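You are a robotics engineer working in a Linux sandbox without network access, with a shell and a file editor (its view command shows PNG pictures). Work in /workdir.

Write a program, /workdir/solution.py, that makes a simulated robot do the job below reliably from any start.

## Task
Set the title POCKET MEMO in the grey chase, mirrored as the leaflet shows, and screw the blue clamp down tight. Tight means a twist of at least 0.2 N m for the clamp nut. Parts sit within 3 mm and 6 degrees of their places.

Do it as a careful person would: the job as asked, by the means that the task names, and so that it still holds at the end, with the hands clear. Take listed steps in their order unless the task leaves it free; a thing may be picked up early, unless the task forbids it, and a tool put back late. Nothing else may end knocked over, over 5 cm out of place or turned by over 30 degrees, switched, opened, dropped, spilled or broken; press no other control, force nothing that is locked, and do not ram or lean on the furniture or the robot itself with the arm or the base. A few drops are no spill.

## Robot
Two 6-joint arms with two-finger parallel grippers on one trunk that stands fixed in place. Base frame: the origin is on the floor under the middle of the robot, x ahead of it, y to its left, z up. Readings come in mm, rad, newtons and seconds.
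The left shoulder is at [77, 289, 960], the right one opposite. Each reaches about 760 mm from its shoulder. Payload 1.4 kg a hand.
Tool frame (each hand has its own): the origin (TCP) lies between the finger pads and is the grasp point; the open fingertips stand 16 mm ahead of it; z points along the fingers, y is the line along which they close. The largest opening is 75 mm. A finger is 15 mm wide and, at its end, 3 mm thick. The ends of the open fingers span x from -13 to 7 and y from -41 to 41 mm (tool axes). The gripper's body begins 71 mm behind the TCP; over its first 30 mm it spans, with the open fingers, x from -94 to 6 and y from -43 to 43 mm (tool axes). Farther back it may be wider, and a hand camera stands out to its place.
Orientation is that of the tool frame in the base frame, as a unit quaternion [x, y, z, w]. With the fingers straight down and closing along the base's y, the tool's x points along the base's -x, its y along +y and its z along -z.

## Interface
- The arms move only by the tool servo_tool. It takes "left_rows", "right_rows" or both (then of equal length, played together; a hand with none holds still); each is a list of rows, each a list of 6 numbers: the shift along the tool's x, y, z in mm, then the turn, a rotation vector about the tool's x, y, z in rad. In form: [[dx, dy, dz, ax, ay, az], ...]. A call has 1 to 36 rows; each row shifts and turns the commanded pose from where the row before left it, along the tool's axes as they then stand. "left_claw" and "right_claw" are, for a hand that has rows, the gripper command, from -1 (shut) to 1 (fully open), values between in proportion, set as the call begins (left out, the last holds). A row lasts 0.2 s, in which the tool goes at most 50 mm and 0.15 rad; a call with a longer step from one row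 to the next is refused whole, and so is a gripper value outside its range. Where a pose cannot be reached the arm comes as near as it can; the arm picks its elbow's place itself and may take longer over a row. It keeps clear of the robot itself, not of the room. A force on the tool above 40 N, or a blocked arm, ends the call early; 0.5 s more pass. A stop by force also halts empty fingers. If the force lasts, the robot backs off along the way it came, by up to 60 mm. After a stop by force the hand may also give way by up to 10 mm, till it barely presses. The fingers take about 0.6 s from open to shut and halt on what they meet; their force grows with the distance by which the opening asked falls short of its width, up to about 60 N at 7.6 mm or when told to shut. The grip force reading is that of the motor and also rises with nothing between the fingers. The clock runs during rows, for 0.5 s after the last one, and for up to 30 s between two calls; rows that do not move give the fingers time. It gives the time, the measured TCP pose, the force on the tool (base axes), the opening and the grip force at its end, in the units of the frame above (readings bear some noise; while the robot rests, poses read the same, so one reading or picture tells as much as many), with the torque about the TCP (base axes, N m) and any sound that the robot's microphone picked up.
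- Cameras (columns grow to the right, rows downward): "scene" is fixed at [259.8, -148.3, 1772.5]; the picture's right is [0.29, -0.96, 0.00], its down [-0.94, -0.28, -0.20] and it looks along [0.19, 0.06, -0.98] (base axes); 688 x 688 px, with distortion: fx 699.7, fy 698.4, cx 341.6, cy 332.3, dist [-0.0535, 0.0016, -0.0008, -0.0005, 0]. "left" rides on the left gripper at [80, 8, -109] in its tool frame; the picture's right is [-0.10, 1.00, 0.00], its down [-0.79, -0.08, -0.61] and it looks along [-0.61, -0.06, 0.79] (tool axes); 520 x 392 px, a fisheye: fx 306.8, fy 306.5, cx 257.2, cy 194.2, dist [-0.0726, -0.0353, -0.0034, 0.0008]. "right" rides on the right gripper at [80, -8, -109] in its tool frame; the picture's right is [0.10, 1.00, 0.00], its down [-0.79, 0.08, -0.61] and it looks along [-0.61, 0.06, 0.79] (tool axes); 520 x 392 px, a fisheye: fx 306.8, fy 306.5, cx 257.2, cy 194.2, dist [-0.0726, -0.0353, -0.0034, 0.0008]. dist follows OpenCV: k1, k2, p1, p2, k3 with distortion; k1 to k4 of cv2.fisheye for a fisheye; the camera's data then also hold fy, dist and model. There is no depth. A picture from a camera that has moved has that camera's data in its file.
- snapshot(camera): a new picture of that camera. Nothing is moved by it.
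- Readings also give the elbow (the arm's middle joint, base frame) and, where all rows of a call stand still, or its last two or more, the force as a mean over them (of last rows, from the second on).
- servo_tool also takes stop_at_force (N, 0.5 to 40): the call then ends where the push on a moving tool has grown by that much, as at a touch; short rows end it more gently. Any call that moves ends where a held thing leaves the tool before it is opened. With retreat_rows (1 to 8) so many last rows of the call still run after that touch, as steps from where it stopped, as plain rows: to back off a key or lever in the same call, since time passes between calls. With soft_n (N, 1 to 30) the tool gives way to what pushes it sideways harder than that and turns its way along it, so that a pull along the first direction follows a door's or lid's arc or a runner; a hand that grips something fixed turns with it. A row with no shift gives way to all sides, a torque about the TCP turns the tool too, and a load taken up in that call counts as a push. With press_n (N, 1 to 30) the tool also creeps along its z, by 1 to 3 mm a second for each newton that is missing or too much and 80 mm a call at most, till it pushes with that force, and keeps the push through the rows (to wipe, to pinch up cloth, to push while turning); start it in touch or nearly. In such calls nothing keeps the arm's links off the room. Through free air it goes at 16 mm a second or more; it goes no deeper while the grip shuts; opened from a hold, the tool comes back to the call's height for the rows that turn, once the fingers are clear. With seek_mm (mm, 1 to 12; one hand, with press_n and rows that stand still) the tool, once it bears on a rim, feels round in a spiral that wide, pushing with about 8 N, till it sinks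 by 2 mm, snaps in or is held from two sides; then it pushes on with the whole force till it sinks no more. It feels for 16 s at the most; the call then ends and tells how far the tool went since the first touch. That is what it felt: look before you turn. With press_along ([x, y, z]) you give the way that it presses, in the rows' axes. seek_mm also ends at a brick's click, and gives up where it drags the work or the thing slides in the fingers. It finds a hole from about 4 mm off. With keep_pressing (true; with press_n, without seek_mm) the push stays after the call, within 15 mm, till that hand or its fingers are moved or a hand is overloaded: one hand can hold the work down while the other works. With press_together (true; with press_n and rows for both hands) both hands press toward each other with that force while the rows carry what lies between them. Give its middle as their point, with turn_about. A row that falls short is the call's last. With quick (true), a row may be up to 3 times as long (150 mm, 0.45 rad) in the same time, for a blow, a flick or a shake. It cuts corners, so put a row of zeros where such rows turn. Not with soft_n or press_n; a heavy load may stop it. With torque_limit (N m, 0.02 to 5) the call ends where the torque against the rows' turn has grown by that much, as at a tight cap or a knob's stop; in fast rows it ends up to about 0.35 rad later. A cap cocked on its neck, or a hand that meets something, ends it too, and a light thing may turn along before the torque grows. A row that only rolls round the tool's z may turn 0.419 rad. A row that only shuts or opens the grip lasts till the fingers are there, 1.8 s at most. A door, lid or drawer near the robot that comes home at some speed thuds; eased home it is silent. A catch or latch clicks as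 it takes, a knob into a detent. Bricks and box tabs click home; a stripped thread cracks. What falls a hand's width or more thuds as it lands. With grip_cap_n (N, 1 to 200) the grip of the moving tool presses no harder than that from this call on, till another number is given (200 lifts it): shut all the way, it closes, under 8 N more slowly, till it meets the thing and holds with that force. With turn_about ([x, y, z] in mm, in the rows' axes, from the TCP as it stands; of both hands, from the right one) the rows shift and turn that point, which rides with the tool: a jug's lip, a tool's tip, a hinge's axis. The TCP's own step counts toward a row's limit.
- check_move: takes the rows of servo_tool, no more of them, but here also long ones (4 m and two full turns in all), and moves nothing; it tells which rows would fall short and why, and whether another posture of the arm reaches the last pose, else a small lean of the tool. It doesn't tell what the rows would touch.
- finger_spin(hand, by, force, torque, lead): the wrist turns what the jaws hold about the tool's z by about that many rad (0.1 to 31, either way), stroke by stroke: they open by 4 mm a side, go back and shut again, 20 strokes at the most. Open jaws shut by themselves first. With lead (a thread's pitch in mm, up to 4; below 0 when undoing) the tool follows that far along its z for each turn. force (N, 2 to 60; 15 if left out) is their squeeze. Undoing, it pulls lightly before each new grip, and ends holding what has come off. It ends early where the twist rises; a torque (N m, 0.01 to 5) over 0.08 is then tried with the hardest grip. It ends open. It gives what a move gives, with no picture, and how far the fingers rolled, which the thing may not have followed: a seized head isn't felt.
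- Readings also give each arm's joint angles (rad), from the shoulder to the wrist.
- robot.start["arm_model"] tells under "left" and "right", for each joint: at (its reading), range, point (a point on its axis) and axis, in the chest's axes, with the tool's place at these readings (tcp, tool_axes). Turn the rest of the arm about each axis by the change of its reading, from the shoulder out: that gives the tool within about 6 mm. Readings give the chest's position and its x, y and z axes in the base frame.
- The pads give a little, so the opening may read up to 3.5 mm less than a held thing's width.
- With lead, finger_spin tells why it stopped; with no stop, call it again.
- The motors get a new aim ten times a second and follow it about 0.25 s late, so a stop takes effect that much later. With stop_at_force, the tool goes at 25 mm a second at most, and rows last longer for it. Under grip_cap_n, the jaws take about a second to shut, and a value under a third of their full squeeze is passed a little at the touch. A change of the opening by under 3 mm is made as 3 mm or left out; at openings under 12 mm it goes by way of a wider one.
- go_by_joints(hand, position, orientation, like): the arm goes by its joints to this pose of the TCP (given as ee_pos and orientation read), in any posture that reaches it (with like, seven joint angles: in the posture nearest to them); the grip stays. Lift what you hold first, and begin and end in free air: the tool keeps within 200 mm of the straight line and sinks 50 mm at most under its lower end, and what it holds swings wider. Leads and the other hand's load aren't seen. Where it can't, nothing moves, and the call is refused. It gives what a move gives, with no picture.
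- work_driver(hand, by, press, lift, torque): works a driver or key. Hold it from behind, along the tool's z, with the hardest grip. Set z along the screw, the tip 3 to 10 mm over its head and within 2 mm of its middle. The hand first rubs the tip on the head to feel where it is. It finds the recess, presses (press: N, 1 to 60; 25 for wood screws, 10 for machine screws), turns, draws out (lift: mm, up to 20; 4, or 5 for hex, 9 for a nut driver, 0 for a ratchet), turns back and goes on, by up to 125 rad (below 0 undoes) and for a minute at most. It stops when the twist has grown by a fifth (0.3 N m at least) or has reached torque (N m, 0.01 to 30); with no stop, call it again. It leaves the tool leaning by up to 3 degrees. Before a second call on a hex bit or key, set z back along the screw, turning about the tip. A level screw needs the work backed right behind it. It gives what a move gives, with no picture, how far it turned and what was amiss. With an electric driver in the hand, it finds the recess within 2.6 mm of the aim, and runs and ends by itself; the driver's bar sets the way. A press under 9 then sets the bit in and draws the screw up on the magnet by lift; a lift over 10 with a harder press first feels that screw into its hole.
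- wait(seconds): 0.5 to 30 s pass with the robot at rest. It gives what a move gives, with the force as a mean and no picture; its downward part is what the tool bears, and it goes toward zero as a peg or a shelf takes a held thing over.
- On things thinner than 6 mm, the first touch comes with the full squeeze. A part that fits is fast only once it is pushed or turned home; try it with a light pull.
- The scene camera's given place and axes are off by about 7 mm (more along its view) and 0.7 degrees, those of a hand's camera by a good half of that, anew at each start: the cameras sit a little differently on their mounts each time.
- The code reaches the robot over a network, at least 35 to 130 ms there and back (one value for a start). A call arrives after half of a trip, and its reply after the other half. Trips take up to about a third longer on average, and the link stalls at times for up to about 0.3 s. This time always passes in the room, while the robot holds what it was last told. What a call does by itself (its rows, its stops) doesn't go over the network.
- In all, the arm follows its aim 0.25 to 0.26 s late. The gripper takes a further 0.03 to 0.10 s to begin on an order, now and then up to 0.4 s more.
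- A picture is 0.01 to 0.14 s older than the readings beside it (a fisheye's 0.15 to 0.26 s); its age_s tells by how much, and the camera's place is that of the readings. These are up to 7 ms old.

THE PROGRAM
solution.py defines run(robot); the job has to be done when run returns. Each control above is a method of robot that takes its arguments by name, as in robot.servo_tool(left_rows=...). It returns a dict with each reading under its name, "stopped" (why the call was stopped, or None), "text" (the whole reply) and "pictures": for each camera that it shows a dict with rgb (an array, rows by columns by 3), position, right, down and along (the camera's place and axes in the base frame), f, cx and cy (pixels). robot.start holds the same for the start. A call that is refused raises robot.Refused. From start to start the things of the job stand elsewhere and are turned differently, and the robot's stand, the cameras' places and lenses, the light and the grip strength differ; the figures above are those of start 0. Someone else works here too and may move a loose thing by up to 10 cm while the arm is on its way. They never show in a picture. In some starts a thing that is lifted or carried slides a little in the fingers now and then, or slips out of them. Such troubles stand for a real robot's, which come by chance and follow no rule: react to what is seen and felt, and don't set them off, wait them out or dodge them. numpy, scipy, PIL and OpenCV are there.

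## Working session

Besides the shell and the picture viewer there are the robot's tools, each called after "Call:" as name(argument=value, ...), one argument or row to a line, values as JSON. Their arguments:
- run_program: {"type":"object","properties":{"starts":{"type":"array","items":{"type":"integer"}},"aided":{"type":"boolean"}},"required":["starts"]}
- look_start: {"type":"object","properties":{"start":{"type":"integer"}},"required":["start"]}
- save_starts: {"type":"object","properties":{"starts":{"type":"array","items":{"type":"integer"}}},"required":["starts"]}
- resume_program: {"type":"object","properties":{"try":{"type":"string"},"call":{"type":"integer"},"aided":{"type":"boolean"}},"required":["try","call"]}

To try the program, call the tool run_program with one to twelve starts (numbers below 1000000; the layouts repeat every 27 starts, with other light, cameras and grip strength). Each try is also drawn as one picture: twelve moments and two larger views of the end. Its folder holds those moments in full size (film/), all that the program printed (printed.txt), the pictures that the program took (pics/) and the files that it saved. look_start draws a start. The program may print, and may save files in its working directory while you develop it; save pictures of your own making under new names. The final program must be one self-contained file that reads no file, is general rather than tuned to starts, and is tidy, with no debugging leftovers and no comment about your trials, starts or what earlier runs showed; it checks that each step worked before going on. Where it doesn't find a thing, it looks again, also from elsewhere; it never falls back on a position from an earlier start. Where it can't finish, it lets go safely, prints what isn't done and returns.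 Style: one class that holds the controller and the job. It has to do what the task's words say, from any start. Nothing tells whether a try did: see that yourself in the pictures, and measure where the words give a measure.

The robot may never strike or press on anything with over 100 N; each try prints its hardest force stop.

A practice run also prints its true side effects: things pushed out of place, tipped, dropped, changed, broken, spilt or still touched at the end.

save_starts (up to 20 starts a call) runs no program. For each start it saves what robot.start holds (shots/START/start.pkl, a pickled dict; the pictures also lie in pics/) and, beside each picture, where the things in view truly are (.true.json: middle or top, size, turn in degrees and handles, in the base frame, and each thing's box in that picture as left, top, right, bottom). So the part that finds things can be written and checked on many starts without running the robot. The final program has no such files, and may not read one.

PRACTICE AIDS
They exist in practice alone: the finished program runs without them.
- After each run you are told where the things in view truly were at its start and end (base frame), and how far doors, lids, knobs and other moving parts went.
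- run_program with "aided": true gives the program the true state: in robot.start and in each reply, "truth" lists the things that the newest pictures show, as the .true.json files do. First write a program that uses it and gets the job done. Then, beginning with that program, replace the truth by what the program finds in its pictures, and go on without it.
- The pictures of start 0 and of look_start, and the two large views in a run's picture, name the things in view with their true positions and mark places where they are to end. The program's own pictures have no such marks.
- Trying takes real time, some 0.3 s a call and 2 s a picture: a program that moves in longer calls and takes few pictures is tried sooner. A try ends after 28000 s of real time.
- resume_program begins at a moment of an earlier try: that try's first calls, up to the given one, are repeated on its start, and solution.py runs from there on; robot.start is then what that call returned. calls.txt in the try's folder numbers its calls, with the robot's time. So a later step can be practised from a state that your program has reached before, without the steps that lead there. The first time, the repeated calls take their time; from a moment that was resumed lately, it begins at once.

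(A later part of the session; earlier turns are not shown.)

```bash
cd /workdir/dev; cat p3.py
```

```text
# ---------------------------------------------------------------- mapping the table

GREY, BLUE = np.array([[.17, .18], [-.13, .57]])    # hues as against the table's
PALE = np.array([.34, .94])    # away from both table and wood: brass lies below zero, steel above
LEAFLET_RISE = 2.5


def hue(rgb):
    """Red and blue against green, whatever the brightness."""
    logs = np.log(np.float32(rgb) + 10)
    return logs[..., ::2] - logs[..., 1:2]


def yellowness(rgb):
    return hue(rgb) @ (1, -1)


def table_hue(views):
    hues = []
    for view in views:
        picture, detail = (image[::6, ::6] for image in from_above(view, TABLE))
        hues.append(hue(picture)[(detail > .7) & (picture[..., 1] < 245)])
    hues = np.concatenate(hues)
    return np.median(hues[hues[:, 0] <= np.median(hues[:, 0])], 0)


def overview(views):
    """The table from above: its hues, how much yellower or bluer than table and boards it is, and what was seen."""
    sums, weights = np.zeros((2,) + CELLS + (2,)), np.full((2,) + CELLS + (1,), 1e-9)
    for view in views:
        for i, (height, power) in enumerate(((4, 6), (12, 2))):
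            picture, detail = from_above(view, TABLE + height)
            weight = detail[..., None] ** power * np.where(picture[..., 1:2] < 250, 1, .05)
            sums[i] += (hue(picture) - view.arm.green) * weight
            weights[i] += weight
    hues, raised = np.float32(sums / weights)
    return cv2.GaussianBlur(hues, (0, 0), 1), np.float32(raised @ PALE), weights[0, ..., 0] > .2 ** 6


def disc(radius):
    return cv2.getStructuringElement(cv2.MORPH_ELLIPSE, (2 * radius + 1,) * 2)


def footprint(pose, box, margin=0):
    """Mask of the map's cells under a box."""
    points = carry(pose, corners(np.add(box, [[-margin], [margin]])))[:, :2] - CORNER
    return cv2.fillConvexPoly(np.zeros(CELLS, np.uint8), cv2.convexHull(np.int32(points[:, ::-1] * 16)), 1, shift=4) > 0


def covered(things, margin):
    return np.any([footprint(thing.pose, SHAPES[thing.kind].bounds, margin) for thing in things], 0)


def rectangles(mask, size, count, period=pi):
    """Where rectangles of this size best fill the mask and stand free of it."""
    small = cv2.resize(np.float32(mask), None, fx=.5, fy=.5, interpolation=cv2.INTER_AREA)
    yaws, scores = np.arange(0, period, radians(2)), []
    for yaw in yaws:
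        beyond = (abs(grid(span(130, 2), span(130, 2)) @ about(Z, yaw)[:2, :2]) - np.divide(size, 2)).max(-1)
        inner, ring = np.clip(.5 - beyond / 2, 0, 1), np.clip(np.minimum(beyond, 10 - beyond) / 2 + .5, 0, 1)
        scores.append(cv2.filter2D(small, -1, np.float32(inner / inner.sum() - ring / ring.sum())))
    best, yaw = np.max(scores, 0), yaws[np.argmax(scores, 0)]
    return [frame(about(Z, yaw[tuple(cell)]), [*(CORNER + 2 * cell + .5), TABLE]) for cell in peaks(best, 61, .5, count)]


def chart(hues, seen, boards, parts):
    """What stays on the table: the level that things stand on, the height to clear, and where it is bare."""
    level, height, known = BOARD * covered(boards, -1), np.zeros(CELLS), covered(boards, 4) | covered(parts, 10)
    for board in boards:
        for box in BOARDS:
            height[footprint(board.pose, box)] = box[1, 2]
    green = (norm(hues, axis=2) < .17) & seen
    table = np.zeros(CELLS, np.uint8)
    cv2.fillConvexPoly(table, cv2.convexHull(cv2.findNonZero(cv2.morphologyEx(np.uint8(green), cv2.MORPH_OPEN, disc(20)))), 1)
    foreign = cv2.morphologyEx(np.uint8(~green & ~known & seen), cv2.MORPH_OPEN, np.ones((25, 25))) & table
    for contour in cv2.findContours(cv2.dilate(foreign, disc(6)), cv2.RETR_EXTERNAL, cv2.CHAIN_APPROX_SIMPLE)[0]:
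        foreign |= cv2.erode(cv2.fillConvexPoly(0 * foreign, cv2.convexHull(contour), 1), disc(6)) & ~known
    depth = cv2.distanceTransform(foreign, cv2.DIST_L2, 5)
    height = np.maximum(height, foreign * np.clip(depth * 2, 19, 50))
    count, labels, boxes, _ = cv2.connectedComponentsWithStats(foreign)
    for label in range(1, count):
        if boxes[label, cv2.CC_STAT_TOP] > CELLS[0] * .7 and boxes[label, cv2.CC_STAT_WIDTH] > 250:
            behind = np.maximum.accumulate(labels == label, 0)
            height[behind] = np.cumsum(behind, 0)[behind] * LEAFLET_RISE
    bare = cv2.morphologyEx(np.uint8(green | known), cv2.MORPH_CLOSE, disc(22)) & table & (height == 0)
    return Record(chase=parts[0], level=level, height=height, bare=bare > 0, open=cv2.dilate(table & ~foreign, disc(4)) > 0)


def lookup(image, points):
    """A map's values under points, the last row standing for all that lies beyond."""
    cells = np.clip(np.rint(points[..., :2] - CORNER), 0, np.subtract(CELLS, 1)).astype(int)
    return image[cells[..., 0], cells[..., 1]]


# ---------------------------------------------------------------- finding the parts

RESTS = rot(pi / 2 * np.array([0 * X, X, Y]))    # a block upright, on its front, on its side
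LEANS = about(Z, np.arange(6) * pi / 3) @ about(X, radians(27))
STOCK = dict(P=1, O=2, C=1, K=1, E=2, T=1, M=2, R=1, F=1, spacer=2, nut=1)
ROLLS = about(Z, pi / 2 * np.arange(4))


def in_sight(views, point, count):
    """The nearest views that show the point and what is round it."""
    near = point + 9 * np.vstack([np.eye(3), -np.eye(3)])
    showing = [view for view in views if clear(view, project(view, near)).all()]
    return sorted(showing, key=lambda view: norm(view.pose[:3, 3] - point))[:count]


def level_shifts(reach, heights=(0,), step=1.2):
    return grid(span(reach, step), span(reach, step), heights).reshape(-1, 3)


def sidelong_shifts(view, point, reach):
    """Shifts that move a resting part all about a point of one picture, each the likeliest that does so."""
    ray = point - view.pose[:3, 3]
    shifts = grid(span(reach, .9), span(reach, .9)).reshape(-1, 2) @ np.linalg.svd(ray[None])[2][1:]
    shifts -= np.outer(shifts @ (ray * (1, 1, 6)) / (ray ** 2 @ (1, 1, 6)), ray)
    return shifts[abs(shifts[:, 2]) < 4.5]


def leans(pose):
    return abs(pose[2, :3]).max() < .985


def search(views, kind, pose, shifts, turn, others=()):
    """Finds a part that lies off this pose by one of the shifts and is turned by up to turn."""
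    model, axis = SHAPES[kind], pose[:3, abs(pose[2, :3]).argmax()]
    turns = span(turn, min(radians(10), 2.4 / norm(model.high[:2])))
    support, count = sweep(views, kind, pose, turns, shifts, others, 1 + min(len(model.points) // 200, 3), axis)
    merit = support / np.sqrt(count + 20) * (1 - np.minimum(abs(turns), .2) * (turn < .5))[:, None]
    turn, shift = np.unravel_index(merit.argmax(), merit.shape)
    spread = loose(2, 2, 8, 5) if leans(pose) else loose(2, 1, .7, 4)
    fit = refine(views, kind, nudged(pose, np.r_[shifts[shift], turns[turn] * axis]), spread, others)
    if kind != 'chase':
        return fit
    steps = span(shifts.max() + 2, .4)    # the long rails say nothing of the place along them; the ends do
    shifts = np.outer(steps + (inv(fit.pose) @ pose)[0, 3], fit.pose[:3, 0])
    merit = (sweep(views, 'ends', fit.pose, [0], shifts, others)[0] + 2) * np.exp(-(steps / steps[0]) ** 2 / 2)
    return refine(views, kind, shifted(fit.pose, shifts[merit.argmax()]), loose(1, 1, .7, 1), others)


def over(chase, points, boxes=CHASE):
    """Whether the points lie over these boxes of the chase."""
    local = carry(inv(chase.pose), points)[..., None, :2]
    return ((local > boxes[:, 0, :2]) & (local < boxes[:, 1, :2])).all(-1).any(-1)


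def levels_near(ground, places):
    """The heights above the table at which something may rest about each of these places."""
    near = places[..., None, :] + level_shifts(4, step=4)
    return np.where(over(ground.chase, near), FLOOR + RAIL * over(ground.chase, near, CHASE[1:]), lookup(ground.level, near))


def search_ground(views, kind, R, place, ground, reach, turn, others=()):
    """Finds a part that rests in this attitude on the table, a board or the chase."""
    pose, shifts = rested(kind, frame(R, [*place[:2], 0]), [TABLE]), level_shifts(reach)
    shifts = np.unique((shifts[:, None] + levels_near(ground, pose[:3, 3] + shifts)[..., None] * Z).reshape(-1, 3), axis=0)
    return search(in_sight(views, pose[:3, 3] + shifts.min(0) * Z, 5), kind, pose, shifts, turn, others)


def facing(view, pose, point, normal):
    """How many pixels fall on a mm of a face, across the way that it is foreshortened."""
    eye = carry(inv(pose), view.pose[:3, 3]) - point
    return view.focal[0] * (eye @ normal) / (eye @ eye)


def read_face(views, pose):
    """Scores for each letter and quarter turn on the top end of a block, and the evidence that this is not its plain foot."""
    scores, total, evidence = np.zeros((len(GLYPHS), 4)), 0, 0
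    points = BANK.points + grid(span(1.4, .7), span(1.4, .7), [TYPE_HEIGHT / 2]).reshape(-1, 1, 3)
    middle = grid(span(5, 1), span(5, 1), [TYPE_HEIGHT / 2 - RELIEF]).reshape(-1, 3)
    for view in views:
        detail, pixels = facing(view, pose, Z * TYPE_HEIGHT / 2, Z), project(view, points, pose)
        shown = clear(view, project(view, middle, pose)) & in_the_open(view, carry(pose, middle), 1.5)
        if detail < .35 or shown.mean() < .05:
            continue
        colours = sample(view.rgb, project(view, middle[shown], pose))
        plain = yellowness(colours).mean() > .66 or np.percentile(colours[:, 0], 15) > 215
        contrast = min(colours[:, 0].std() / (colours[:, 0].mean() + 1) / .13, 1) * (not plain)
        evidence += detail ** 2 * shown.mean() * (-1 if plain else contrast > .8)
        if shown.mean() > .6 and clear(view, pixels).mean() > .9:
            match = glyph_match(np.float32(sample(view.rgb, pixels)[..., 0]))[0].max(0) * contrast
            scores += detail ** 2 * ndimage.maximum_filter1d(match, 3, mode='wrap')[:, ::len(BANK.yaws) // 4]
            total += detail ** 2
    return scores / (total + .15), evidence


def name_block(views, fit, others=(), letters=GLYPHS):
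    """Tells from its ends which of the letters a block is and fits it again as that, or else tells only its foot."""
    ends = [fit.pose, fit.pose @ frame(about(X, pi), -RELIEF * Z)]
    scores, evidence = map(np.array, zip(*[read_face(views, end) for end in ends]))
    scores[:, [letter not in letters for letter in GLYPHS]] = 0
    end, letter, roll = np.unravel_index(scores.argmax(), scores.shape)
    if scores.max() < .52:
        return Record(**{**vars(fit), 'kind': 'block', 'pose': ends[evidence.argmax()]})
    letter = list(GLYPHS)[letter]
    fits = [refine(views, letter, ends[end] @ frame(ROLLS[roll]), loose(2, 2, .7, 4), others)
            for roll in ((0, 1) if letter == 'O' else (roll,))]
    return max(fits, key=lambda fit: fit.score)


def nick_depth(view, pose, side):
    """How much darker and greyer than beside it the line is where this side of a block may have its nick."""
    points = grid(span(4, 1), [side * DEPTH / 2], NICK + span(3.5, .5))[:, 0]
    colours = sample(view.rgb, project(view, points, pose)).mean(0)
    profile = np.log(colours[:, 0] + 10) + yellowness(colours)
    return (np.minimum(profile[:-8], profile[8:]) - profile[4:-4]).max()


def find_boards(views, hues):
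    """The two best fits among the patches that are yellower than the table, which bright light may bleach."""
    places, boards = [], []
    for least in (.35, .2, .1, .05):
        found = rectangles(hues @ (1, -1) > least, (158, 158), 3, pi / 2)
        places += [place for place in found if all(apart(place, other) > 4 for other in places)]
    fits = [search(in_sight(views, place[:3, 3], 7), 'board', place @ frame(R), level_shifts(4), radians(3))
            for place in places for R in ROLLS[:2]]
    for fit in sorted(fits, key=lambda fit: -fit.score):
        if all(apart(fit.pose, board.pose) > 150 for board in boards):
            boards.append(fit)
    return boards[:2]


def find_chase(views, hues, closing):
    """The best fit among the grey patches, with gaps in them closed that parts of this half width leave."""
    grey = cv2.morphologyEx(np.uint8(norm(hues - GREY, axis=2) < .12), cv2.MORPH_CLOSE, disc(closing))
    fits = []
    for place in rectangles(grey, CHASE[0, 1, :2] * 2, 3):
        showing = in_sight(views, place[:3, 3], 4)
        tries = [search(showing, 'chase', place @ frame(R, (along, 0, FLOOR)), level_shifts(5, (-2, 0)), radians(3))
                 for R in ROLLS[::2] for along in (-12, 0, 12)]
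        fits.append(max(tries, key=lambda fit: fit.score + sweep(showing, 'ends', fit.pose, [0], Z[None] * 0)[0].item() / 1000))
    return max(fits, key=lambda fit: fit.score, default=None)


def find_clamp(views, hues, ground, places):
    blue = cv2.GaussianBlur(np.float32(norm(hues - BLUE, axis=2) < .25), (0, 0), 25)
    fits = [search_ground(views, 'clamp', np.eye(3), place, ground, 16, pi) for place in [*places, *(CORNER + peaks(blue, 81, .15, 3))]]
    return max(fits, key=lambda fit: fit.score, default=None)


def paleness(fit):
    """How pale the part's top looks in each view of a fit."""
    R, half = fit.pose[:3, :3], SHAPES[fit.kind].high
    upward = np.round(R[2]) * half
    points = upward + grid(*[(-.6, 0, .6)] * 3).reshape(-1, 3) * (half - abs(upward))
    hues = [hue(sample(mark.view.rgb, project(mark.view, points, fit.pose))) - mark.view.arm.green for mark in fit.marks]
    return np.reshape(hues, (-1, 2)) @ PALE


def specks(image):
    """What stands out of an image and is short in every direction."""
    image = cv2.GaussianBlur(image, (0, 0), 2)
    ends = np.rint(about(Z, np.arange(12) * pi / 12)[:, :2, 0] * 27).astype(int)
    lines = [cv2.line(np.zeros((55, 55), np.uint8), 27 - end, 27 + end, 1) for end in ends]
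    return cv2.GaussianBlur(image - np.max([cv2.morphologyEx(image, cv2.MORPH_OPEN, line) for line in lines], 0), (0, 0), 3)


def brass_fits(views, place, lean, ground, known):
    """A block on each of its faces and the nut, fitted about the place, with a premium on a letter that is read."""
    fits = [search_ground(views, 'block', lean @ R, place, ground, 8, pi / 2, known) for R in RESTS]
    fits = [name_block(in_sight(views, fit.pose[:3, 3], 5), fit, known) for fit in fits]
    fits += [search_ground(views, 'nut', lean @ R, place, ground, 10, turn, known) for R, turn in zip(RESTS, (0, pi / 2))]
    for fit in fits:
        fit.score += .2 * (fit.kind in GLYPHS)
    return fits


def steel_fits(views, place, lean, ground, known):
    """The same for a spacer, with a premium on its pale top."""
    fits = [search_ground(views, 'spacer', lean @ R, place, ground, 11, pi / 2, known) for R in RESTS]
    for fit in fits:
        fit.score += .6 * np.mean(abs(paleness(fit) - .16) < .1) - .4 if fit.marks else 0
    return fits


def find_pieces(views, odd, ground, known):
    """Fits wherever the colour tells of a piece; a strong speck that no level piece explains may be a leaning one."""
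    found = []
    for sign, fitter, faint, strong, most in ((-1, brass_fits, .04, .2, 22), (1, steel_fits, .02, .08, 10)):
        signs = specks(sign * odd) * (ground.open & ~covered(known, 4))
        for cell in peaks(signs, 13, faint, most):
            fits = fitter(views, CORNER + cell, np.eye(3), ground, known)
            if max(fit.score for fit in fits) < .5 and signs[tuple(cell)] > .6 * strong and abs(CORNER + cell)[1] < 450:
                fits += [fit for lean in LEANS for fit in fitter(views, CORNER + cell, lean, ground, known)]
            for fit in fits:
                cluttered = lookup(ground.height, fit.pose[:3, 3] + level_shifts(5, step=5)) > BOARDS[1, 1, 2]
                fit.score += .2 * min(lookup(signs, fit.pose[:3, 3]) / strong, 1) - .05 * leans(fit.pose) - .5 * cluttered.mean()
            found += fits
    return found


def find_strays(views, kind, ground, known):
    """Fits of a block, a spacer or the nut all over the chase."""
    found = []
    for place in carry(ground.chase.pose, grid(span(70, 20), span(20, 20), [0]).reshape(-1, 3)):
        for R in RESTS[:1 if kind == 'nut' else 3]:
            fit = search_ground(views, kind if kind in ('nut', 'spacer') else 'block', R, place, ground, 11, pi / 2 * (kind != 'nut'), known)
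            if fit.score > .3:
                found.append(name_block(views, fit, known) if fit.kind == 'block' else fit)
    return found


def take_stock(fits, there, phantoms):
    """The likeliest fits that agree with the parts that the job has, beside those that are there."""
    def doubt(fit):
        vain = sum(kind == fit.kind and apart(pose, fit.pose) < 8 for kind, pose in phantoms)
        return max(abs(fit.pose[1, 3]) - 450, 0) / 250 + .15 * vain - fit.score

    things = list(there)
    for fit in sorted(fits, key=doubt):
        kinds = [thing.kind for thing in things] + [fit.kind]
        type_count = sum(kind in GLYPHS or kind == 'block' for kind in kinds)
        if (fit.score > (.4 if fit.kind == 'nut' else .52) and kinds.count(fit.kind) <= STOCK.get(fit.kind, 12) and type_count <= 12
                and all(apart(fit.pose, thing.pose) > 11 for thing in things if thing.kind not in HANDLES)):
            things.append(part(fit))
    return things


def part(fit):
    return Record(kind=fit.kind, pose=fit.pose, seat=None, nick=getattr(fit, 'nick', 0), known=False)
```

```bash
cd /workdir/dev; ./d 032 14 176 209 | grep -v "glide miss" | cut -c1-150; ./d 032 14 209 300 | grep -v "glide miss\|track chase" | cut -c1-110 | awk '{$1="";print}' | paste -sd' ' | sed 's/ twist /|/g; s/SAYS servo_tool {.torque_limit.: 0.6} //g; s/trail/t/g' | fold -w 3000
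```

```text
1028 p176 check_grip 0.75/141 w47.2 at [19.5 0. -1.8] pitch -45.3 T:cla [-0.9 1.8 -0.8] y6 t1
1028 p176 put (324.0 -180.9 762.7 y-89.7 t45.0)
1034 p177 check_grip 0.68/141 w47.2 at [19.7 -0.1 -1.9] pitch -45.3 T:cla [0.8 0.4 0.1] y91 t1
1041 p178 track clamp 0.74/168 (322.0 -197.8 749.3 y91.1 t0.1) T:cla [ 1. -0.2 0.7] y91 t0
1041 p178 take clamp right (322.0 -197.8 749.3 y91.1 t0.0) tool (322.3 -215.8 754.8 y91.1 t0.0) open 43 cost 0.0 call 732
1050 p179 track clamp 0.60/150 (322.8 -199.6 749.4 y91.1 t0.3) T:cla [0.2 1.6 0.6] y91 t0
1053 p180 track clamp 0.54/149 (323.2 -200.2 748.9 y90.6 t0.3) T:cla [-0.2 2.2 1.1] y91 t0
1058 p181 check_grip 0.62/125 w27.8 at [16.8 0.1 7.5] pitch 0.9 T:cla [-0.1 2.7 1.8] y91 t1
1066 p182 check_grip 0.63/125 w27.8 at [17. 0.1 6.8] pitch 0.5 T:cla [1.5 0.3 0.4] y-133 t1
1066 p182 track chase 0.42/533 (306.3 -30.4 754.3 y-133.0 t0.2) T:cha [2.7 1.4 0.7] y-133 t0
1066 p182 sight [-41.0 -0.0 58.4|0.2 -0.2 -0.3]
1068 p182 steer to [-40.5 0. 29. ] lack [ 1.8 -0.5 0.2]
1069 p183 check_grip 0.61/125 w27.8 at [16.9 0.1 7.1] pitch 0.7 T:cla [ 1. -0.8 1.4] y-133 t0
1069 p183 track chase 0.44/550 (306.9 -29.7 753.7 y-132.9 t0.3) T:cha [2.1 0.7 1.3] y-133 t0
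1069 p183 sight [-41.4 -0.3 28.9|0.4 0.5 -0.1]
1087 p183 SAYS servo_tool {'press_n': 4, 'seek_mm': 5} the right tool went since the first touch: [3.0, 0.6, 0.0]
1090 p184 check_grip 0.59/125 w27.8 at [17. 0.1 6.7] pitch 0.6 T:cla [-0.8 1.2 -0. ] y-132 t2
1090 p184 track chase 0.42/511 (308.6 -30.8 754.3 y-133.1 t0.2) T:cha [0.4 1.8 0.7] y-133 t0
1090 p184 sight [-43.7 1.8 25.8|-1.8 0.3 0.7]
1094 p185 check_grip 0.60/125 w27.8 at [17.1 0.1 6.6] pitch 0.5 T:cla [ 0.1 -0. -1.6] y-132 t2
1094 p185 track chase 0.43/500 (308.1 -30.3 754.3 y-133.0 t0.2) T:cha [0.9 1.3 0.7] y-133 t0
1094 p185 sight [-46.2 2.0 60.1|-2.0 0.9 0.5]
1096 p185 steer to [-40.5 0. 61. ] lack [ 5.9 0.2 -3.7]
1097 p186 check_grip 0.60/125 w27.8 at [17.1 0.1 6.6] pitch 0.4 T:cla [ 1. 1. -1.1] y-133 t1
1097 p186 track chase 0.42/453 (307.7 -30.6 754.3 y-132.6 t0.3) T:cha [1.3 1.6 0.7] y-133 t0
1097 p186 sight [-46.8 -0.6 64.6|-0.0 1.2 -0.2]
1098 p186 steer to [-40.5 0. 61. ] lack [ 2.5 0.2 -3.2]
1100 p187 check_grip 0.62/125 w27.8 at [17.1 0.1 6.6] pitch 0.4 T:cla [ 0.4 0. -1.2] y-133 t1
1100 p187 track chase 0.45/525 (307.8 -29.9 754.4 y-133.0 t0.1) T:cha [1.2 0.9 0.6] y-133 t0
1100 p187 sight [-41.6 -0.7 63.7|-0.2 0.8 0.3]
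1102 p187 steer to [-40.5 0. 29. ] lack [2.6 0.7 0.1]
1103 p188 check_grip 0.61/125 w27.8 at [16.9 0.1 7. ] pitch 0.6 T:cla [ 1.3 -0.6 0.4] y-133 t0
1103 p188 track chase 0.46/534 (307.1 -29.8 753.8 y-132.8 t0.1) T:cha [1.9 0.8 1.2] y-133 t0
1103 p188 sight [-43.2 -1.0 28.8|-0.1 0.5 -0.2]
1106 p189 check_grip 0.61/125 w27.8 at [17.1 0.1 6.7] pitch 0.5 T:cla [ 1.4 0.8 -0.9] y-133 t1
1106 p189 track chase 0.42/494 (307.7 -30.3 754.4 y-132.8 t0.1) T:cha [1.3 1.3 0.6] y-133 t0
1106 p189 sight [-45.1 -2.2 61.4|-0.2 0.7 -0.1]
1109 p189 steer to [-40.5 0. 29. ] lack [1.1 1.3 2.3]
1110 p190 check_grip 0.58/125 w27.8 at [17. 0.1 6.9] pitch 0.7 T:cla [ 0.7 -0.5 0.4] y-132 t0
1110 p190 track chase 0.45/551 (307.3 -30.1 753.8 y-132.9 t0.1) T:cha [1.7 1.1 1.2] y-133 t0
1110 p190 sight [-41.5 -1.8 26.9|-0.0 0.3 0.2]
1128 p190 SAYS servo_tool {'press_n': 4, 'seek_mm': 5} the right tool went since the first touch: [3.1, 2.3, 0.1]
1131 p191 check_grip 0.63/125 w27.8 at [17.1 0. 6.6] pitch 0.5 T:cla [0. 0.5 0.1] y-132 t1
1131 p191 track chase 0.43/519 (308.3 -30.5 754.0 y-132.9 t0.3) T:cha [0.7 0.5 1. ] y-133 t0
1131 p191 sight [-45.8 -0.8 25.9|0.0 1.0 1.2]
1134 p192 check_grip 0.61/125 w27.8 at [17.1 0.1 6.6] pitch 0.5 T:cla [ 1.3 0.6 -0.6] y-132 t1
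1134 p192 track chase 0.43/475 (307.4 -30.3 754.2 y-133.2 t0.3) T:cha [1.6 0.3 0.8] y-133 t0
1134 p192 sight [-47.0 -1.1 57.2|-0.3 0.9 1.3]
1136 p192 steer to [-40.5 0. 61. ] lack [ 2.8 0.8 -1.6]
1137 p193 check_grip 0.63/125 w27.8 at [17. 0.1 6.7] pitch 0.6 T:cla [ 0.8 1.1 -1. ] y-133 t1
1137 p193 track chase 0.43/509 (308.0 -30.9 754.5 y-133.0 t0.1) T:cha [1. 0.9 0.5] y-133 t0
1137 p193 sight [-43.2 -1.7 62.6|-0.3 1.0 -0.0]
1139 p193 steer to [-40.5 0. 29. ] lack [-0.1 0.7 -0.6]
1140 p194 check_grip 0.57/125 w27.8 at [17. 0.1 6.9] pitch 0.7 T:cla [0.4 0.1 1.4] y-133 t0
1140 p194 track chase 0.43/552 (308.1 -30.5 753.8 y-132.9 t0.2) T:cha [0.9 0.5 1.2] y-133 t0
1140 p194 sight [-40.3 -1.3 29.9|0.0 0.7 -0.3]
1159 p194 SAYS servo_tool {'press_n': 4, 'seek_mm': 5} the right tool went since the first touch: [0.5, 0.7, 0.9]
1162 p195 check_grip 0.56/125 w27.8 at [17.5 -0.1 6.1] pitch 0.4 T:cla [-0.2 1.8 -0.4] y-133 t3
1162 p195 track chase 0.41/552 (308.5 -31.1 753.9 y-132.8 t0.2) T:cha [0.5 1.1 1.1] y-133 t0
1162 p195 sight [-39.7 -0.3 12.4|1.3 -3.4 -0.7]
1164 p195 steer to [-38.5 0. 8. ] lack [ 0.8 0.7 -3.6]
1169 p196 track chase 0.44/581 (307.8 -29.9 754.5 y-133.3 t0.2) T:cha [ 1.2 -0.1 0.5] y-133 t0
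1169 p196 track clamp 0.66/124 (333.4 -1.3 764.9 y-133.0 t0.2) T:cla [ 0.6 0.3 -0.9] y-133 t0
1169 p196 confirm clamp OFF [0.1 -1.0 0.3|0.0 0.0 0.0]
1169 p196 fill nut ======== call 799
1169 p196 take nut right (569.1 -82.4 745.0 y0.0 t0.1) tool (563.9 -85.4 759.4 y-150.0 t33.0) open 46 cost 2.4 call 799
1176 p197 track nut 0.77/71 (567.8 -82.7 745.6 y0.0 t0.2) T:nu [2.2 1.7 0.4] y-46 t0
1179 p198 track nut 0.64/71 (567.6 -82.7 745.5 y0.0 t0.3) T:nu [2.4 1.7 0.5] y-46 t0
1184 p199 track nut 0.70/71 (567.5 -82.8 745.3 y0.0 t0.4) T:nu [2.5 1.8 0.7] y-46 t0
1188 p200 check_grip 0.82/54 w24.2 at [ 3.3 -0. 16.5] pitch -32.8 T:nu [ 0.9 1.2 -0.8] y-43 t0
1188 p200 put (324.0 -202.2 762.2 y-89.7 t33.0)
1195 p201 check_grip 0.65/55 w24.2 at [ 3.2 0. 16.7] pitch -31.9 T:nu [1.6 1.7 0.3] y17 t1
1202 p202 track nut 0.70/71 (325.6 -195.5 746.8 y60.3 t0.2) T:nu [ 1.4 1.5 -0.8] y17 t0
1202 p202 take nut right (325.6 -195.5 746.8 y120.3 t0.0) tool (325.6 -195.5 759.3 y120.3 t0.0) open 40 cost 0.0 call 824
1210 p203 track nut 0.83/71 (326.0 -195.8 746.2 y120.3 t0.1) T:nu [ 1. 1.8 -0.2] y17 t0
1213 p204 track nut 0.62/71 (326.9 -195.7 745.8 y120.3 t0.1) T:nu [0.1 1.7 0.2] y17 t0
1218 p205 check_grip 0.75/48 w24.2 at [-1.3 -0. 15. ] pitch -0.0 T:nu [-1. 2.7 1.7] y16 t1
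1224 p206 check_grip 0.77/48 w24.2 at [-1.4 0. 15.1] pitch -0.2 T:nu [1.3 0.3 0.7] y122 t0
1224 p206 track chase 0.50/714 (307.0 -30.4 753.8 y-133.1 t0.2) T:cha [2. 0.4 1.2] y-133 t0
1224 p206 sight [-55.6 -1.9 56.7|-0.2 -0.3 -0.4]
1226 p206 steer to [-56.4 -1. 25.5] lack [ 1. 1. -1.]
1228 p207 check_grip 0.68/48 w24.2 at [-1.4 0. 15.1] pitch -0.1 T:nu [ 0.9 -0.4 1. ] y122 t0
1228 p207 track chase 0.48/679 (307.2 -29.7 753.6 y-133.2 t0.1) T:cha [ 1.8 -0.3 1.4] y-133 t0
1228 p207 sight [-56.7 -2.6 26.4|-0.2 0.2 -0.1]
1245 p207 SAYS servo_tool {'press_n': 4, 'seek_mm': 5} the right tool went since the first touch: [3.0, -0.6, -5.2]
1248 p208 check_grip 0.62/48 w24.2 at [-1.3 0.1 15. ] pitch 1.1 T:nu [-1. 1. -0.] y123 t0
1248 p208 track chase 0.46/679 (309.0 -31.3 754.0 y-133.6 t0.3) T:cha [-0. 1.3 1. ] y-133 t0
1248 p208 sight [-57.5 -0.9 17.1|-1.7 -0.3 1.3]
1250 p208 steer to [-56.5 0. 15.2] lack [ 1.5 1.9 -2.4]
1255 p209 track chase 0.44/662 (307.5 -30.1 754.3 y-133.0 t0.2) T:cha [1.5 0.1 0.7] y-133 t0
1255 p209 track nut 0.88/71 (346.2 12.0 771.7 y-133.0 t0.1) T:nu [ 0.8 -0. -0.7] y123 t0
1255 p209 confirm nut OFF [-0.7 -0.5 0.3|0.0 0.0 0.0]
1255 p209 screw_down ======== call 853
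 p209 track nut 0.88/71 (346.2 12.0 771.7 y-133.0 t0.1) T:nu [ 0.8 -0. -0.7] y123 t0  p209 confirm nut OFF [-0.7 -0.5 0.3|0.0 0.0 0.0]  p209 screw_down ======== call 853  p210 track nut 0.79/71 (345.2 11.1 772.0 y-133.3 t0.3) T:nu [ 1.8 0.9 -1. ] y123 t0  p210 confirm nut OFF [0.2 -0.2 -0.2|0.0 0.0 0.0]  p211|-1.70 tq 0.04 t -13 w 24.8  p211|1.70 tq 0.00 t 14 w 39.8  p212|-1.70 tq 0.03 t -18 w 25.5  p212|1.70 tq 0.03 t 10 w 40.5  p213|-1.70 tq 0.01 t -18 w 24.8  p213|1.70 tq 0.00 t 13 w 39.8  p214|-1.70 tq 0.05 t -18 w 25.2  p214|1.70 tq 0.00 t 12 w 40.2  p215|-1.70 tq 0.07 t -19 w 25.0  p215|1.70 tq -0.01 t 13 w 40.0  p216|-1.70 tq 0.02 t -12 w 25.2  p216|1.70 tq 0.01 t 13 w 40.2  p217|-1.70 tq 0.01 t -16 w 24.8  p217|1.70 tq -0.03 t 10 w 39.8  p218|-1.70 tq 0.06 t -12 w 25.0  p218|1.70 tq 0.02 t 11 w 40.0  p219|-1.20 tq 0.03 t -22 w 25.0  p219|-1.28 tq 0.02 t -18 w 24.5  p219|-1.35 tq 0.00 t -16 w 24.5  p219|-1.42 tq 0.05 t -19 w 24.5  p219|-1.49 tq 0.02 t -21 w 24.5  p219|-1.56 tq 0.04 t -19 w 24.5  p219|-1.63 tq 0.03 t -20 w 24.5  p219|-1.70 tq 0.07 t -14 w 24.5  p219|1.70 tq 0.02 t 12 w 40.5  p220|-1.20 tq 0.02 t -15 w 25.2  p220|-1.28 tq 0.05 t -11 w 24.5  p220|-1.35 tq 0.05 t -22 w 24.5  p220|-1.42 tq -0.02 t -18 w 24.5  p220|-1.49 tq 0.04 t -20 w 24.5  p220|-1.56 tq 0.05 t -16 w 24.5  p220|-1.63 tq 0.07 t -12 w 24.5  p220|-1.70 tq 0.05 t -14 w 24.5  p220|1.70 tq -0.01 t 12 w 39.5  p221|-1.20 tq 0.02 t -20 w 25.0  p221|-1.28 tq 0.08 t -17 w 24.5  p221|-1.35 tq 0.08 t -16 w 24.5  p221|-1.42 tq -0.01 t -23 w 24.5  p221|-1.49 tq 0.05 t -22 w 24.5  p221|-1.56 tq 0.02 t -16 w 24.5  p221|-1.63 tq 0.01 t -15 w 24.5  p221|-1.70 tq 0.07 t -5 w 24.5  p221|1.70 tq -0.02 t 14 w 39.5  p222 stopped in row 23 (right hand): the held thing left the tool;  p222|-1.20 tq 0.01 t -1 w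 0.0  p222|-1.28 tq 0.01 t -11 w 0.0  p222|-1.35 tq 0.02 t -4 w 0.0  p222|-1.42 tq 0.00 t -4 w 0.0  p222|-1.49 tq 0.04 t -3 w 0.0  p222|-1.56 tq -0.03 t -10 w 0.0  p222|-1.63 tq -0.01 t -4 w 0.0  p222|-1.70 tq -0.01 t -9 w 0.0  p222|1.70 tq 0.01 t 9 w 40.0  p223 stopped in row 22 (right hand): the held thing left the tool;  p223|-1.20 tq -0.02 t 1 w 0.0  p223|-1.28 tq -0.01 t -3 w 0.0  p223|-1.35 tq 0.01 t -6 w 0.0  p223|-1.42 tq -0.03 t -5 w 0.0  p223|-1.49 tq -0.02 t -5 w 0.0  p223|-1.56 tq 0.00 t -5 w 0.0  p223|-1.63 tq 0.05 t -10 w 0.0  p223|-1.70 tq 0.03 t -8 w 0.0  p223|1.70 tq -0.04 t 12 w 40.0  p224 stopped in row 20 (right hand): the held thing left the tool;  p224|-1.20 tq 0.00 t -0 w 0.0  p224|-1.28 tq 0.00 t -11 w 0.0  p224|-1.35 tq 0.01 t -8 w 0.0  p224|-1.42 tq -0.01 t -5 w 0.0  p224|-1.49 tq 0.02 t -2 w 0.0  p224|-1.56 tq 0.02 t -2 w 0.0  p224|-1.63 tq 0.03 t -2 w 0.0  p224|-1.70 tq 0.01 t -4 w 0.0  p224|1.70 tq -0.01 t 10 w 40.0  p225 stopped in row 20 (right hand): the held thing left the tool;  p225|-1.20 tq -0.01 t -1 w 0.0  p225|-1.28 tq -0.01 t -7 w 0.0  p225|-1.35 tq 0.01 t -5 w 0.0  p225|-1.42 tq -0.02 t -4 w 0.0  p225|-1.49 tq -0.02 t -5 w 0.0  p225|-1.56 t
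q 0.03 t -9 w 0.0  p225|-1.63 tq 0.03 t -4 w 0.0  p225|-1.70 tq 0.00 t -2 w 0.0  p225|1.70 tq 0.00 t 11 w 40.0  p226 stopped in row 22 (right hand): the held thing left the tool;  p226|-1.20 tq -0.01 t -0 w 0.0  p226|-1.28 tq 0.02 t -8 w 0.0  p226|-1.35 tq 0.01 t -13 w 0.0  p226|-1.42 tq 0.02 t -4 w 0.0  p226|-1.49 tq 0.01 t -4 w 0.0  p226|-1.56 tq 0.00 t 1 w 0.0  p226|-1.63 tq 0.00 t -5 w 0.0  p226|-1.70 tq -0.01 t -7 w 0.0  p226|1.70 tq -0.02 t 11 w 40.0  p227 stopped in row 18 (right hand): the held thing left the tool;  p227|-1.20 tq 0.02 t 1 w 0.0  p227|-1.28 tq 0.03 t -3 w 0.0  p227|-1.35 tq 0.02 t 0 w 0.0  p227|-1.42 tq 0.01 t -5 w 0.0  p227|-1.49 tq 0.00 t -5 w 0.0  p227|-1.56 tq 0.00 t -5 w 0.0  p227|-1.63 tq 0.04 t -6 w 0.0  p227|-1.70 tq 0.06 t -10 w 0.0  p227|1.70 tq -0.03 t 9 w 40.0  p228 stopped in row 23 (right hand): the held thing left the tool;  p228|-1.20 tq -0.01 t 1 w 0.0  p228|-1.28 tq 0.02 t -4 w 0.0  p228|-1.35 tq -0.02 t -5 w 0.0  p228|-1.42 tq 0.00 t -9 w 0.0  p228|-1.49 tq -0.02 t -3 w 0.0  p228|-1.56 tq 0.02 t 2 w 0.0  p228|-1.63 tq -0.01 t -2 w 0.0  p228|-1.70 tq 0.03 t 4 w 0.0  p228|1.70 tq -0.05 t 14 w 40.0  p229 stopped in row 20 (right hand): the held thing left the tool;  p229|-1.20 tq -0.03 t 2 w 0.5  p229|-1.28 tq 0.04 t -10 w 0.5  p229|-1.35 tq 0.00 t -7 w 0.5  p229|-1.42 tq 0.01 t -6 w 0.5  p229|-1.49 tq 0.04 t -0 w 0.5  p229|-1.56 tq -0.01 t -3 w 0.5  p229|-1.63 tq 0.02 t -4 w 0.5  p229|-1.70 tq 0.03 t 3 w 0.5  p229|1.70 tq 0.01 t 11 w 40.5  p230 stopped in row 19 (right hand): the held thing left the tool;  p230|-1.20 tq -0.01 t 2 w 0.0  p230|-1.28 tq 0.01 t -9 w 0.0  p230|-1.35 tq -0.02 t -8 w 0.0  p230|-1.42 tq 0.01 t -3 w 0.0  p230|-1.49 tq -0.01 t -0 w 0.0  p230|-1.56 tq 0.00 t -7 w 0.0  p230|-1.63 tq -0.01 t -6 w 0.0  p230|-1.70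 tq 0.02 t -8 w 0.0  p230|1.70 tq -0.02 t 11 w 40.0  p231 stopped in row 20 (right hand): the held thing left the tool;  p231|-1.20 tq -0.05 t -1 w 0.0  p231|-1.28 tq -0.01 t -9 w 0.0  p231|-1.35 tq 0.06 t -7 w 0.0  p231|-1.42 tq 0.01 t -2 w 0.0  p231|-1.49 tq 0.04 t -5 w 0.0  p231|-1.56 tq -0.01 t -3 w 0.0  p231|-1.63 tq 0.00 t 1 w 0.0  p231|-1.70 tq 0.03 t -2 w 0.0  p231|1.70 tq 0.01 t 15 w 40.0  p232 stopped in row 19 (right hand): the held thing left the tool;  p232|-1.20 tq -0.02 t 0 w 0.0  p232|-1.28 tq 0.03 t -7 w 0.0  p232|-1.35 tq 0.00 t -7 w 0.0  p232|-1.42 tq 0.00 t -7 w 0.0  p232|-1.49 tq 0.04 t -11 w 0.0  p232|-1.56 tq -0.01 t -2 w 0.0  p232|-1.63 tq 0.02 t -3 w 0.0  p232|-1.70 tq 0.03 t -3 w 0.0  p232|1.70 tq -0.02 t 14 w 40.0  p233|-1.20 tq 0.10 t -25 w 25.0  p233|-1.28 tq 0.35 t -43 w 24.5  p233|-1.35 tq 0.44 t -49 w 24.5  p233|-1.42 tq 0.46 t -61 w 24.5  p234 track nut 0.81/71 (346.8 10.6 765.9 y-132.6 t0.2) T:nu [-0.8 1.4 -0.9] y112 t0  p234 confirm nut OFF [-0.5 -0.5 0.3|0.0 0.0 0.0]  p234 PRINT The title is set and the clamp is tight.  p234 END real 2604 s cpu 120 calls 1164 [array([[ -8., -25., -13., -6., -11., -13.],
```

```bash
cd /workdir/dev; ./d 032 20 40 47; echo ...; ./d 032 20 72 79; echo ...; ./d 032 20 104 114; echo ...; ./d 032 20 160 168; echo ...; ./d 032 20 195 207
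```

```text
206 p040 check_grip 0.62/74 w15.8 at [ 3.6 -0.2 17.2] pitch 0.2 T:p [ 1.1 1.4 -0.9] y138 t0
206 p040 track chase 0.49/315 (327.3 58.3 754.0 y137.3 t0.3) T:cha [0.7 0.7 1. ] y138 t0
206 p040 sight [-11.0 10.9 46.0|0.0 0.0 -0.2]
209 p040 glide miss [-1.8 2.5 -1.7|0.5 0.4 -0.0] load 0.4
209 p040 steer to [-15. 11.8 15.5] lack [ 3.2 -0.7 -1.7]
212 p040 glide miss [-3.0 0.3 -1.9|0.7 0.7 -0.2] load 0.4
212 p040 steer to [ 3. 19.3 15.5] lack [ 2.8 1.8 -1.8]
216 p040 glide miss [-2.7 3.8 -1.9|0.7 0.7 -0.2] load 0.4
216 p040 steer to [68.1 15.8 13.5] lack [ 4.8 -1. -1.9]
220 p040 glide miss [-0.9 1.4 -1.4|0.4 0.4 0.1] load 0.4
220 p040 steer to [66.1 15.8 11.5] lack [ 1.8 -0.4 -1.3]
224 p040 glide miss [0.6 -0.8 0.5|-0.3 -0.3 0.0]
226 p041 track chase 0.49/353 (327.9 57.9 754.1 y137.6 t0.1) T:cha [0.1 1.1 0.9] y138 t0
226 p041 track P 0.52/95 (270.0 89.2 765.7 y137.3 t0.1) T:p [0. 1.8 0.3] y138 t0
226 p041 confirm P OFF [-1.2 0.2 0.0|0.0 0.0 0.0]
226 p041 fill O ======== call 144
231 p042 track O 0.62/126 (530.2 157.7 759.3 y18.3 t0.3) T:o [0.8 0.3 0.7] y19 t0
231 p042 nick side 1 depth -0.057 detail 1.48
231 p042 take O left (530.2 157.7 759.3 y18.3 t0.3) tool (526.4 156.5 774.8 y-161.7 t21.0) open 38 cost 1.6 call 148
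238 p043 track O 0.71/126 (532.0 157.3 760.0 y19.0 t0.3) T:o [-1. 0.7 0. ] y19 t0
240 p043 glide miss [0.7 0.3 2.3|-0.1 -0.3 0.1]
242 p044 track O 0.70/112 (530.9 156.8 759.3 y18.2 t0.4) T:o [0.1 1.2 0.7] y19 t0
245 p044 glide miss [-0.0 0.1 -0.5|0.1 0.3 0.0] load 0.4
246 p045 check_grip 0.71/72 w16.0 at [ 1.4 -0.2 15.2] pitch -22.1 T:o [-0.9 1.3 -0.7] y19 t0
246 p045 put (324.6 256.1 766.3 y83.8 t21.0)
253 p046 check_grip 0.39/72 w16.0 at [ 0.9 -0.2 16.1] pitch -22.8 T:o [ 1.1 2.1 -0.2] y-96 t0
255 p046 SAYS servo_tool stopped in row 8 (left hand): the held thing left the tool; the commanded pose is now the measured one
257 p046 TROUBLE stopped in row 8 (left hand): the held thing left the tool; the commanded pose is now the measured one lastfit 0.70/112
257 p046 PRINT Looking again: stopped in row 8 (left hand): the held thing left the tool; the commanded pose is now the measured one
262 p046 glide miss [-0.8 0.0 0.4|-0.0 -0.3 0.0]
...
346 p073 find_all call 241
346 p073 fill O ======== call 241
384 p074 track O 0.53/125 (621.9 66.2 750.6 y42.7 t0.4) T:o [ 1.1 -0.2 1.4] y43 t0
384 p074 nick side 1 depth -0.072 detail 1.72
384 p074 take O left (621.9 66.2 750.6 y42.7 t0.4) tool (616.6 71.9 764.4 y132.7 t45.0) open 36 cost 2.4 call 246
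388 p075 track O 0.58/126 (622.6 65.1 752.0 y43.4 t0.2) T:o [0.4 0.9 0. ] y43 t0
391 p075 glide miss [-1.7 0.0 -1.4|0.1 0.3 -0.0]
392 p076 track O 0.62/79 (620.0 65.8 750.8 y43.1 t0.1) T:o [3. 0.2 1.2] y43 t0
394 p076 glide miss [0.0 0.0 -1.4|-0.0 -0.0 -0.0]
396 p076 glide miss [-0.8 0.7 0.1|-0.2 0.1 -0.0]
397 p077 track O 0.59/79 (620.3 65.7 750.4 y43.8 t0.0) T:o [2.7 0.3 1.6] y43 t0
401 p077 glide miss [1.4 -0.0 0.7|-0.1 -0.3 0.3] load 0.4
402 p078 check_grip 0.72/38 w13.0 at [ 3.1 -0.1 16.8] pitch -48.4 T:o [ 2. 1.7 -0.5] y43 t0
402 p078 put (347.8 271.2 766.1 y-115.2 t45.0)
407 p078 SAYS servo_tool stopped in row 20 (left hand): the held thing left the tool; the commanded pose is now the measured one
408 p078 TROUBLE stopped in row 20 (left hand): the held thing left the tool; the commanded pose is now the measured one lastfit 0.59/79
408 p078 PRINT Looking again: stopped in row 20 (left hand): the held thing left the tool; the commanded pose is now the measured one
...
490 p105 find_all call 337
490 p105 fill O ======== call 337
533 p106 track block 0.64/77 (403.5 89.4 746.5 y58.0 t90.0) T:o [ 1.5 -1.4 0.5] y-99 t90
533 p106 identify O
533 p106 take O left (403.4 89.9 745.5 y74.5 t89.8) tool (402.2 81.5 763.9 y81.3 t33.0) open 38 cost 5.8 call 342
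547 p107 track O 0.69/38 (403.2 87.1 747.0 y107.9 t90.0) T:o [ 1.8 0.9 -0. ] y-99 t90
549 p107 glide miss [-0.7 0.5 -4.3|0.2 0.3 0.1]
550 p108 track O 0.62/38 (403.3 86.4 747.0 y134.7 t90.0) T:o [ 1.7 1.6 -0. ] y-99 t90
552 p108 glide miss [-2.0 2.3 -1.7|0.6 0.7 -0.0]
554 p108 glide miss [0.5 -0.7 -4.8|-0.2 -0.0 0.2]
556 p109 track O 0.62/38 (403.5 86.8 747.0 y154.9 t90.0) T:o [1.5 1.2 0. ] y-99 t90
558 p109 glide miss [-0.5 1.0 0.4|0.3 0.3 -0.1]
560 p109 glide miss [3.8 -4.2 -3.1|-0.9 -0.7 -0.1]
561 p110 track O 0.62/38 (404.0 87.6 746.9 y103.6 t90.0) T:o [1. 0.4 0.1] y-99 t90
563 p110 glide miss [-1.4 1.7 -0.8|0.4 0.3 0.1]
565 p110 glide miss [0.0 0.6 -4.4|-0.1 -0.1 0.3]
566 p111 track O 0.63/38 (404.3 87.4 747.0 y-163.9 t90.0) T:o [0.7 0.6 0. ] y-99 t90
568 p111 glide miss [0.5 -0.4 0.6|-0.2 -0.2 -0.2]
570 p111 glide miss [-0.1 0.1 -3.7|0.2 -0.0 -0.1]
571 p112 track O 0.66/38 (403.8 87.9 746.9 y171.1 t90.0) T:o [1.2 0.1 0.1] y-99 t90
573 p112 glide miss [-0.5 -0.1 0.1|0.0 -0.1 0.2]
575 p112 glide miss [-1.0 0.7 -4.1|0.1 0.2 0.0]
576 p113 track O 0.60/38 (404.2 88.1 746.9 y-158.1 t90.0) T:o [ 0.8 -0.1 0.1] y-99 t90
578 p113 glide miss [-2.7 3.0 -2.5|0.9 0.9 0.0]
580 p113 glide miss [0.2 -0.2 -3.5|0.2 0.2 0.1]
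580 p113 TROUBLE the hand doesn't get to the O lastfit 0.60/38
580 p113 PRINT Looking again: the hand doesn't get to the O
585 p113 glide miss [0.9 -0.7 0.6|-0.2 -0.2 0.0]
...
832 p160 track C 0.64/115 (324.5 172.9 752.2 y94.1 t0.1) T:c [ 2.5 -0.9 -0.2] y95 t0
832 p160 take C left (324.5 172.9 752.2 y94.1 t0.0) tool (324.7 170.4 769.4 y94.1 t0.0) open 32 cost 0.0 call 534
843 p161 track C 0.69/107 (325.9 170.7 751.7 y95.0 t0.2) T:c [1.1 1.3 0.3] y95 t0
846 p161 glide miss [-0.1 0.2 0.1|0.1 0.0 -0.1]
847 p162 track C 0.53/103 (325.7 170.5 751.6 y95.0 t0.1) T:c [1.3 1.5 0.4] y95 t0
850 p162 glide miss [0.5 -0.3 -0.5|-0.0 0.2 0.0] load 0.4
851 p163 check_grip 0.41/66 w15.8 at [ 0.9 -0. 17.9] pitch 2.2 T:c [ 0.3 1.9 -0.7] y95 t0
856 p164 check_grip 0.61/66 w15.8 at [ 1.1 -0.1 17.7] pitch 0.6 T:c [0.2 0.6 1. ] y137 t2
856 p164 track chase 0.48/447 (327.2 59.4 754.1 y137.1 t0.4) T:cha [ 0.8 -0.4 0.9] y137 t0
856 p164 sight [-15.7 12.6 46.0|0.2 -1.5 -0.0]
858 p164 glide miss [0.9 0.1 -0.6|0.0 -0.2 -0.0] load 0.4
858 p164 steer to [-15.5 11.8 15.5] lack [-0.6 -0.7 -0.6]
861 p164 glide miss [-2.5 -0.2 0.3|-0.2 0.1 -0.1] load 0.4
861 p164 steer to [ 2.5 19.3 15.5] lack [1.7 1.9 0.4]
864 p164 glide miss [-3.4 4.5 -0.2|0.8 0.9 0.1] load 0.4
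864 p164 steer to [41.6 15.8 13.5] lack [ 5.9 -1. -0.2]
868 p164 glide miss [-1.9 2.4 0.4|0.3 0.2 0.3] load 0.4
868 p164 steer to [39.6 15.8 11.5] lack [ 3.2 -0.5 0.4]
872 p164 glide miss [-0.2 0.1 0.6|-0.0 -0.0 -0.1]
873 p165 track chase 0.45/565 (328.1 58.1 754.0 y137.3 t0.5) T:cha [-0.1 0.9 1. ] y137 t0
873 p165 track C 0.61/81 (289.6 71.7 765.2 y136.8 t0.4) T:c [-0.6 1.3 0.8] y137 t0
873 p165 confirm C OFF [-1.2 0.2 -0.1|0.0 0.0 0.0]
873 p165 fill K ======== call 560
873 p165 take K left (357.4 195.0 751.3 y-1.9 t0.1) tool (357.4 195.5 766.1 y88.1 t3.0) open 35 cost 1.3 call 560
879 p166 track K 0.53/125 (357.4 193.8 752.0 y-0.4 t0.4) T:k [ 0.6 1.2 -0. ] y-2 t0
881 p166 glide miss [1.2 -0.5 0.4|-0.1 -0.2 -0.1]
882 p167 track K 0.42/111 (356.4 194.5 752.0 y-2.8 t0.2) T:k [1.6 0.5 0. ] y-2 t0
886 p167 SAYS servo_tool stopped in row 8 (left hand): the held thing left the tool; the commanded pose is now the measured one
887 p167 TROUBLE stopped in row 8 (left hand): the held thing left the tool; the commanded pose is now the measured one lastfit 0.42/111
887 p167 PRINT Looking again: stopped in row 8 (left hand): the held thing left the tool; the commanded pose is now the measured one
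892 p167 glide miss [0.7 -0.2 0.4|-0.0 -0.0 -0.0]
...
1015 p195 track block 0.54/75 (378.0 169.7 748.2 y62.4 t90.0) T:k [ 1. -0.7 -0.2] y63 t90
1015 p195 identify K
1015 p195 take K left (377.5 170.5 747.7 y62.8 t90.0) tool (379.2 169.6 759.4 y152.8 t3.0) open 35 cost 1.3 call 648
1026 p196 track K 0.71/77 (379.1 168.1 748.9 y63.5 t89.9) T:k [-0.1 0.9 -0.9] y63 t90
1029 p196 glide miss [-0.4 -0.0 -0.3|0.1 0.3 0.0]
1030 p197 track K 0.67/77 (378.7 168.0 748.9 y63.4 t90.0) T:k [ 0.3 1. -0.9] y63 t90
1034 p197 glide miss [-0.0 0.0 0.2|-0.1 -0.1 -0.0] load 0.4
1035 p198 check_grip 0.78/33 w12.4 at [ 3.3 -0.1 11. ] pitch -93.3 T:k [ 0.6 1.4 -2.8] y64 t90
1035 p198 put (353.2 170.5 759.6 y-118.4 t3.0)
1041 p199 check_grip 0.78/33 w12.4 at [ 3.3 -0.1 11.1] pitch -93.3 T:k [-0.8 0.3 -2.4] y152 t90
1043 p199 glide miss [0.6 0.2 -2.2|-0.1 -0.0 -0.3] load 0.4
1047 p199 glide miss [-0.1 -0.2 0.5|-0.0 -0.1 -0.0]
1048 p200 track K 0.64/77 (352.5 169.0 749.0 y153.2 t89.9) T:k [-0.5 -0. -1. ] y152 t90
1048 p200 take K left (352.5 169.0 749.0 y153.2 t89.9) tool (356.3 176.6 762.2 y-116.8 t33.0) open 35 cost 3.0 call 670
1054 p201 track K 0.63/45 (351.5 170.2 748.5 y152.6 t90.0) T:k [ 0.5 -1.2 -0.5] y152 t90
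1056 p201 glide miss [1.1 -0.5 -2.8|-0.1 -0.2 0.1]
1057 p202 track K 0.73/45 (352.0 170.1 748.7 y151.9 t90.0) T:k [-0. -1.1 -0.7] y152 t90
1059 p202 glide miss [-1.7 -0.2 0.3|0.0 0.5 -0.0]
1061 p202 glide miss [0.7 0.1 -3.2|0.0 -0.2 -0.2]
1062 p203 track K 0.71/45 (352.0 169.4 748.6 y152.1 t90.0) T:k [-0. -0.4 -0.6] y152 t90
1064 p203 glide miss [-2.3 0.2 -0.5|0.1 0.7 -0.0]
1066 p203 glide miss [1.5 -0.3 -2.7|0.0 -0.3 -0.2]
1068 p204 track K 0.70/45 (351.7 169.1 748.6 y151.7 t90.0) T:k [ 0.3 -0.1 -0.6] y152 t90
1070 p204 glide miss [1.0 0.3 -0.3|-0.0 -0.4 -0.0]
1072 p204 glide miss [1.8 -0.4 -3.2|0.1 -0.5 -0.1]
1073 p205 track K 0.72/45 (352.0 168.8 748.6 y152.0 t90.0) T:k [ 0. 0.2 -0.6] y152 t90
1075 p205 glide miss [0.7 0.1 -0.5|-0.0 -0.3 0.1]
1077 p205 glide miss [-0.1 -0.2 -2.3|-0.1 -0.2 -0.3]
1078 p206 TROUBLE the K is not where it was lastfit 0.65/34
1078 p206 PRINT Looking again: the K is not where it was
1083 p206 glide miss [0.5 -0.1 -0.0|-0.0 -0.3 -0.0]
```

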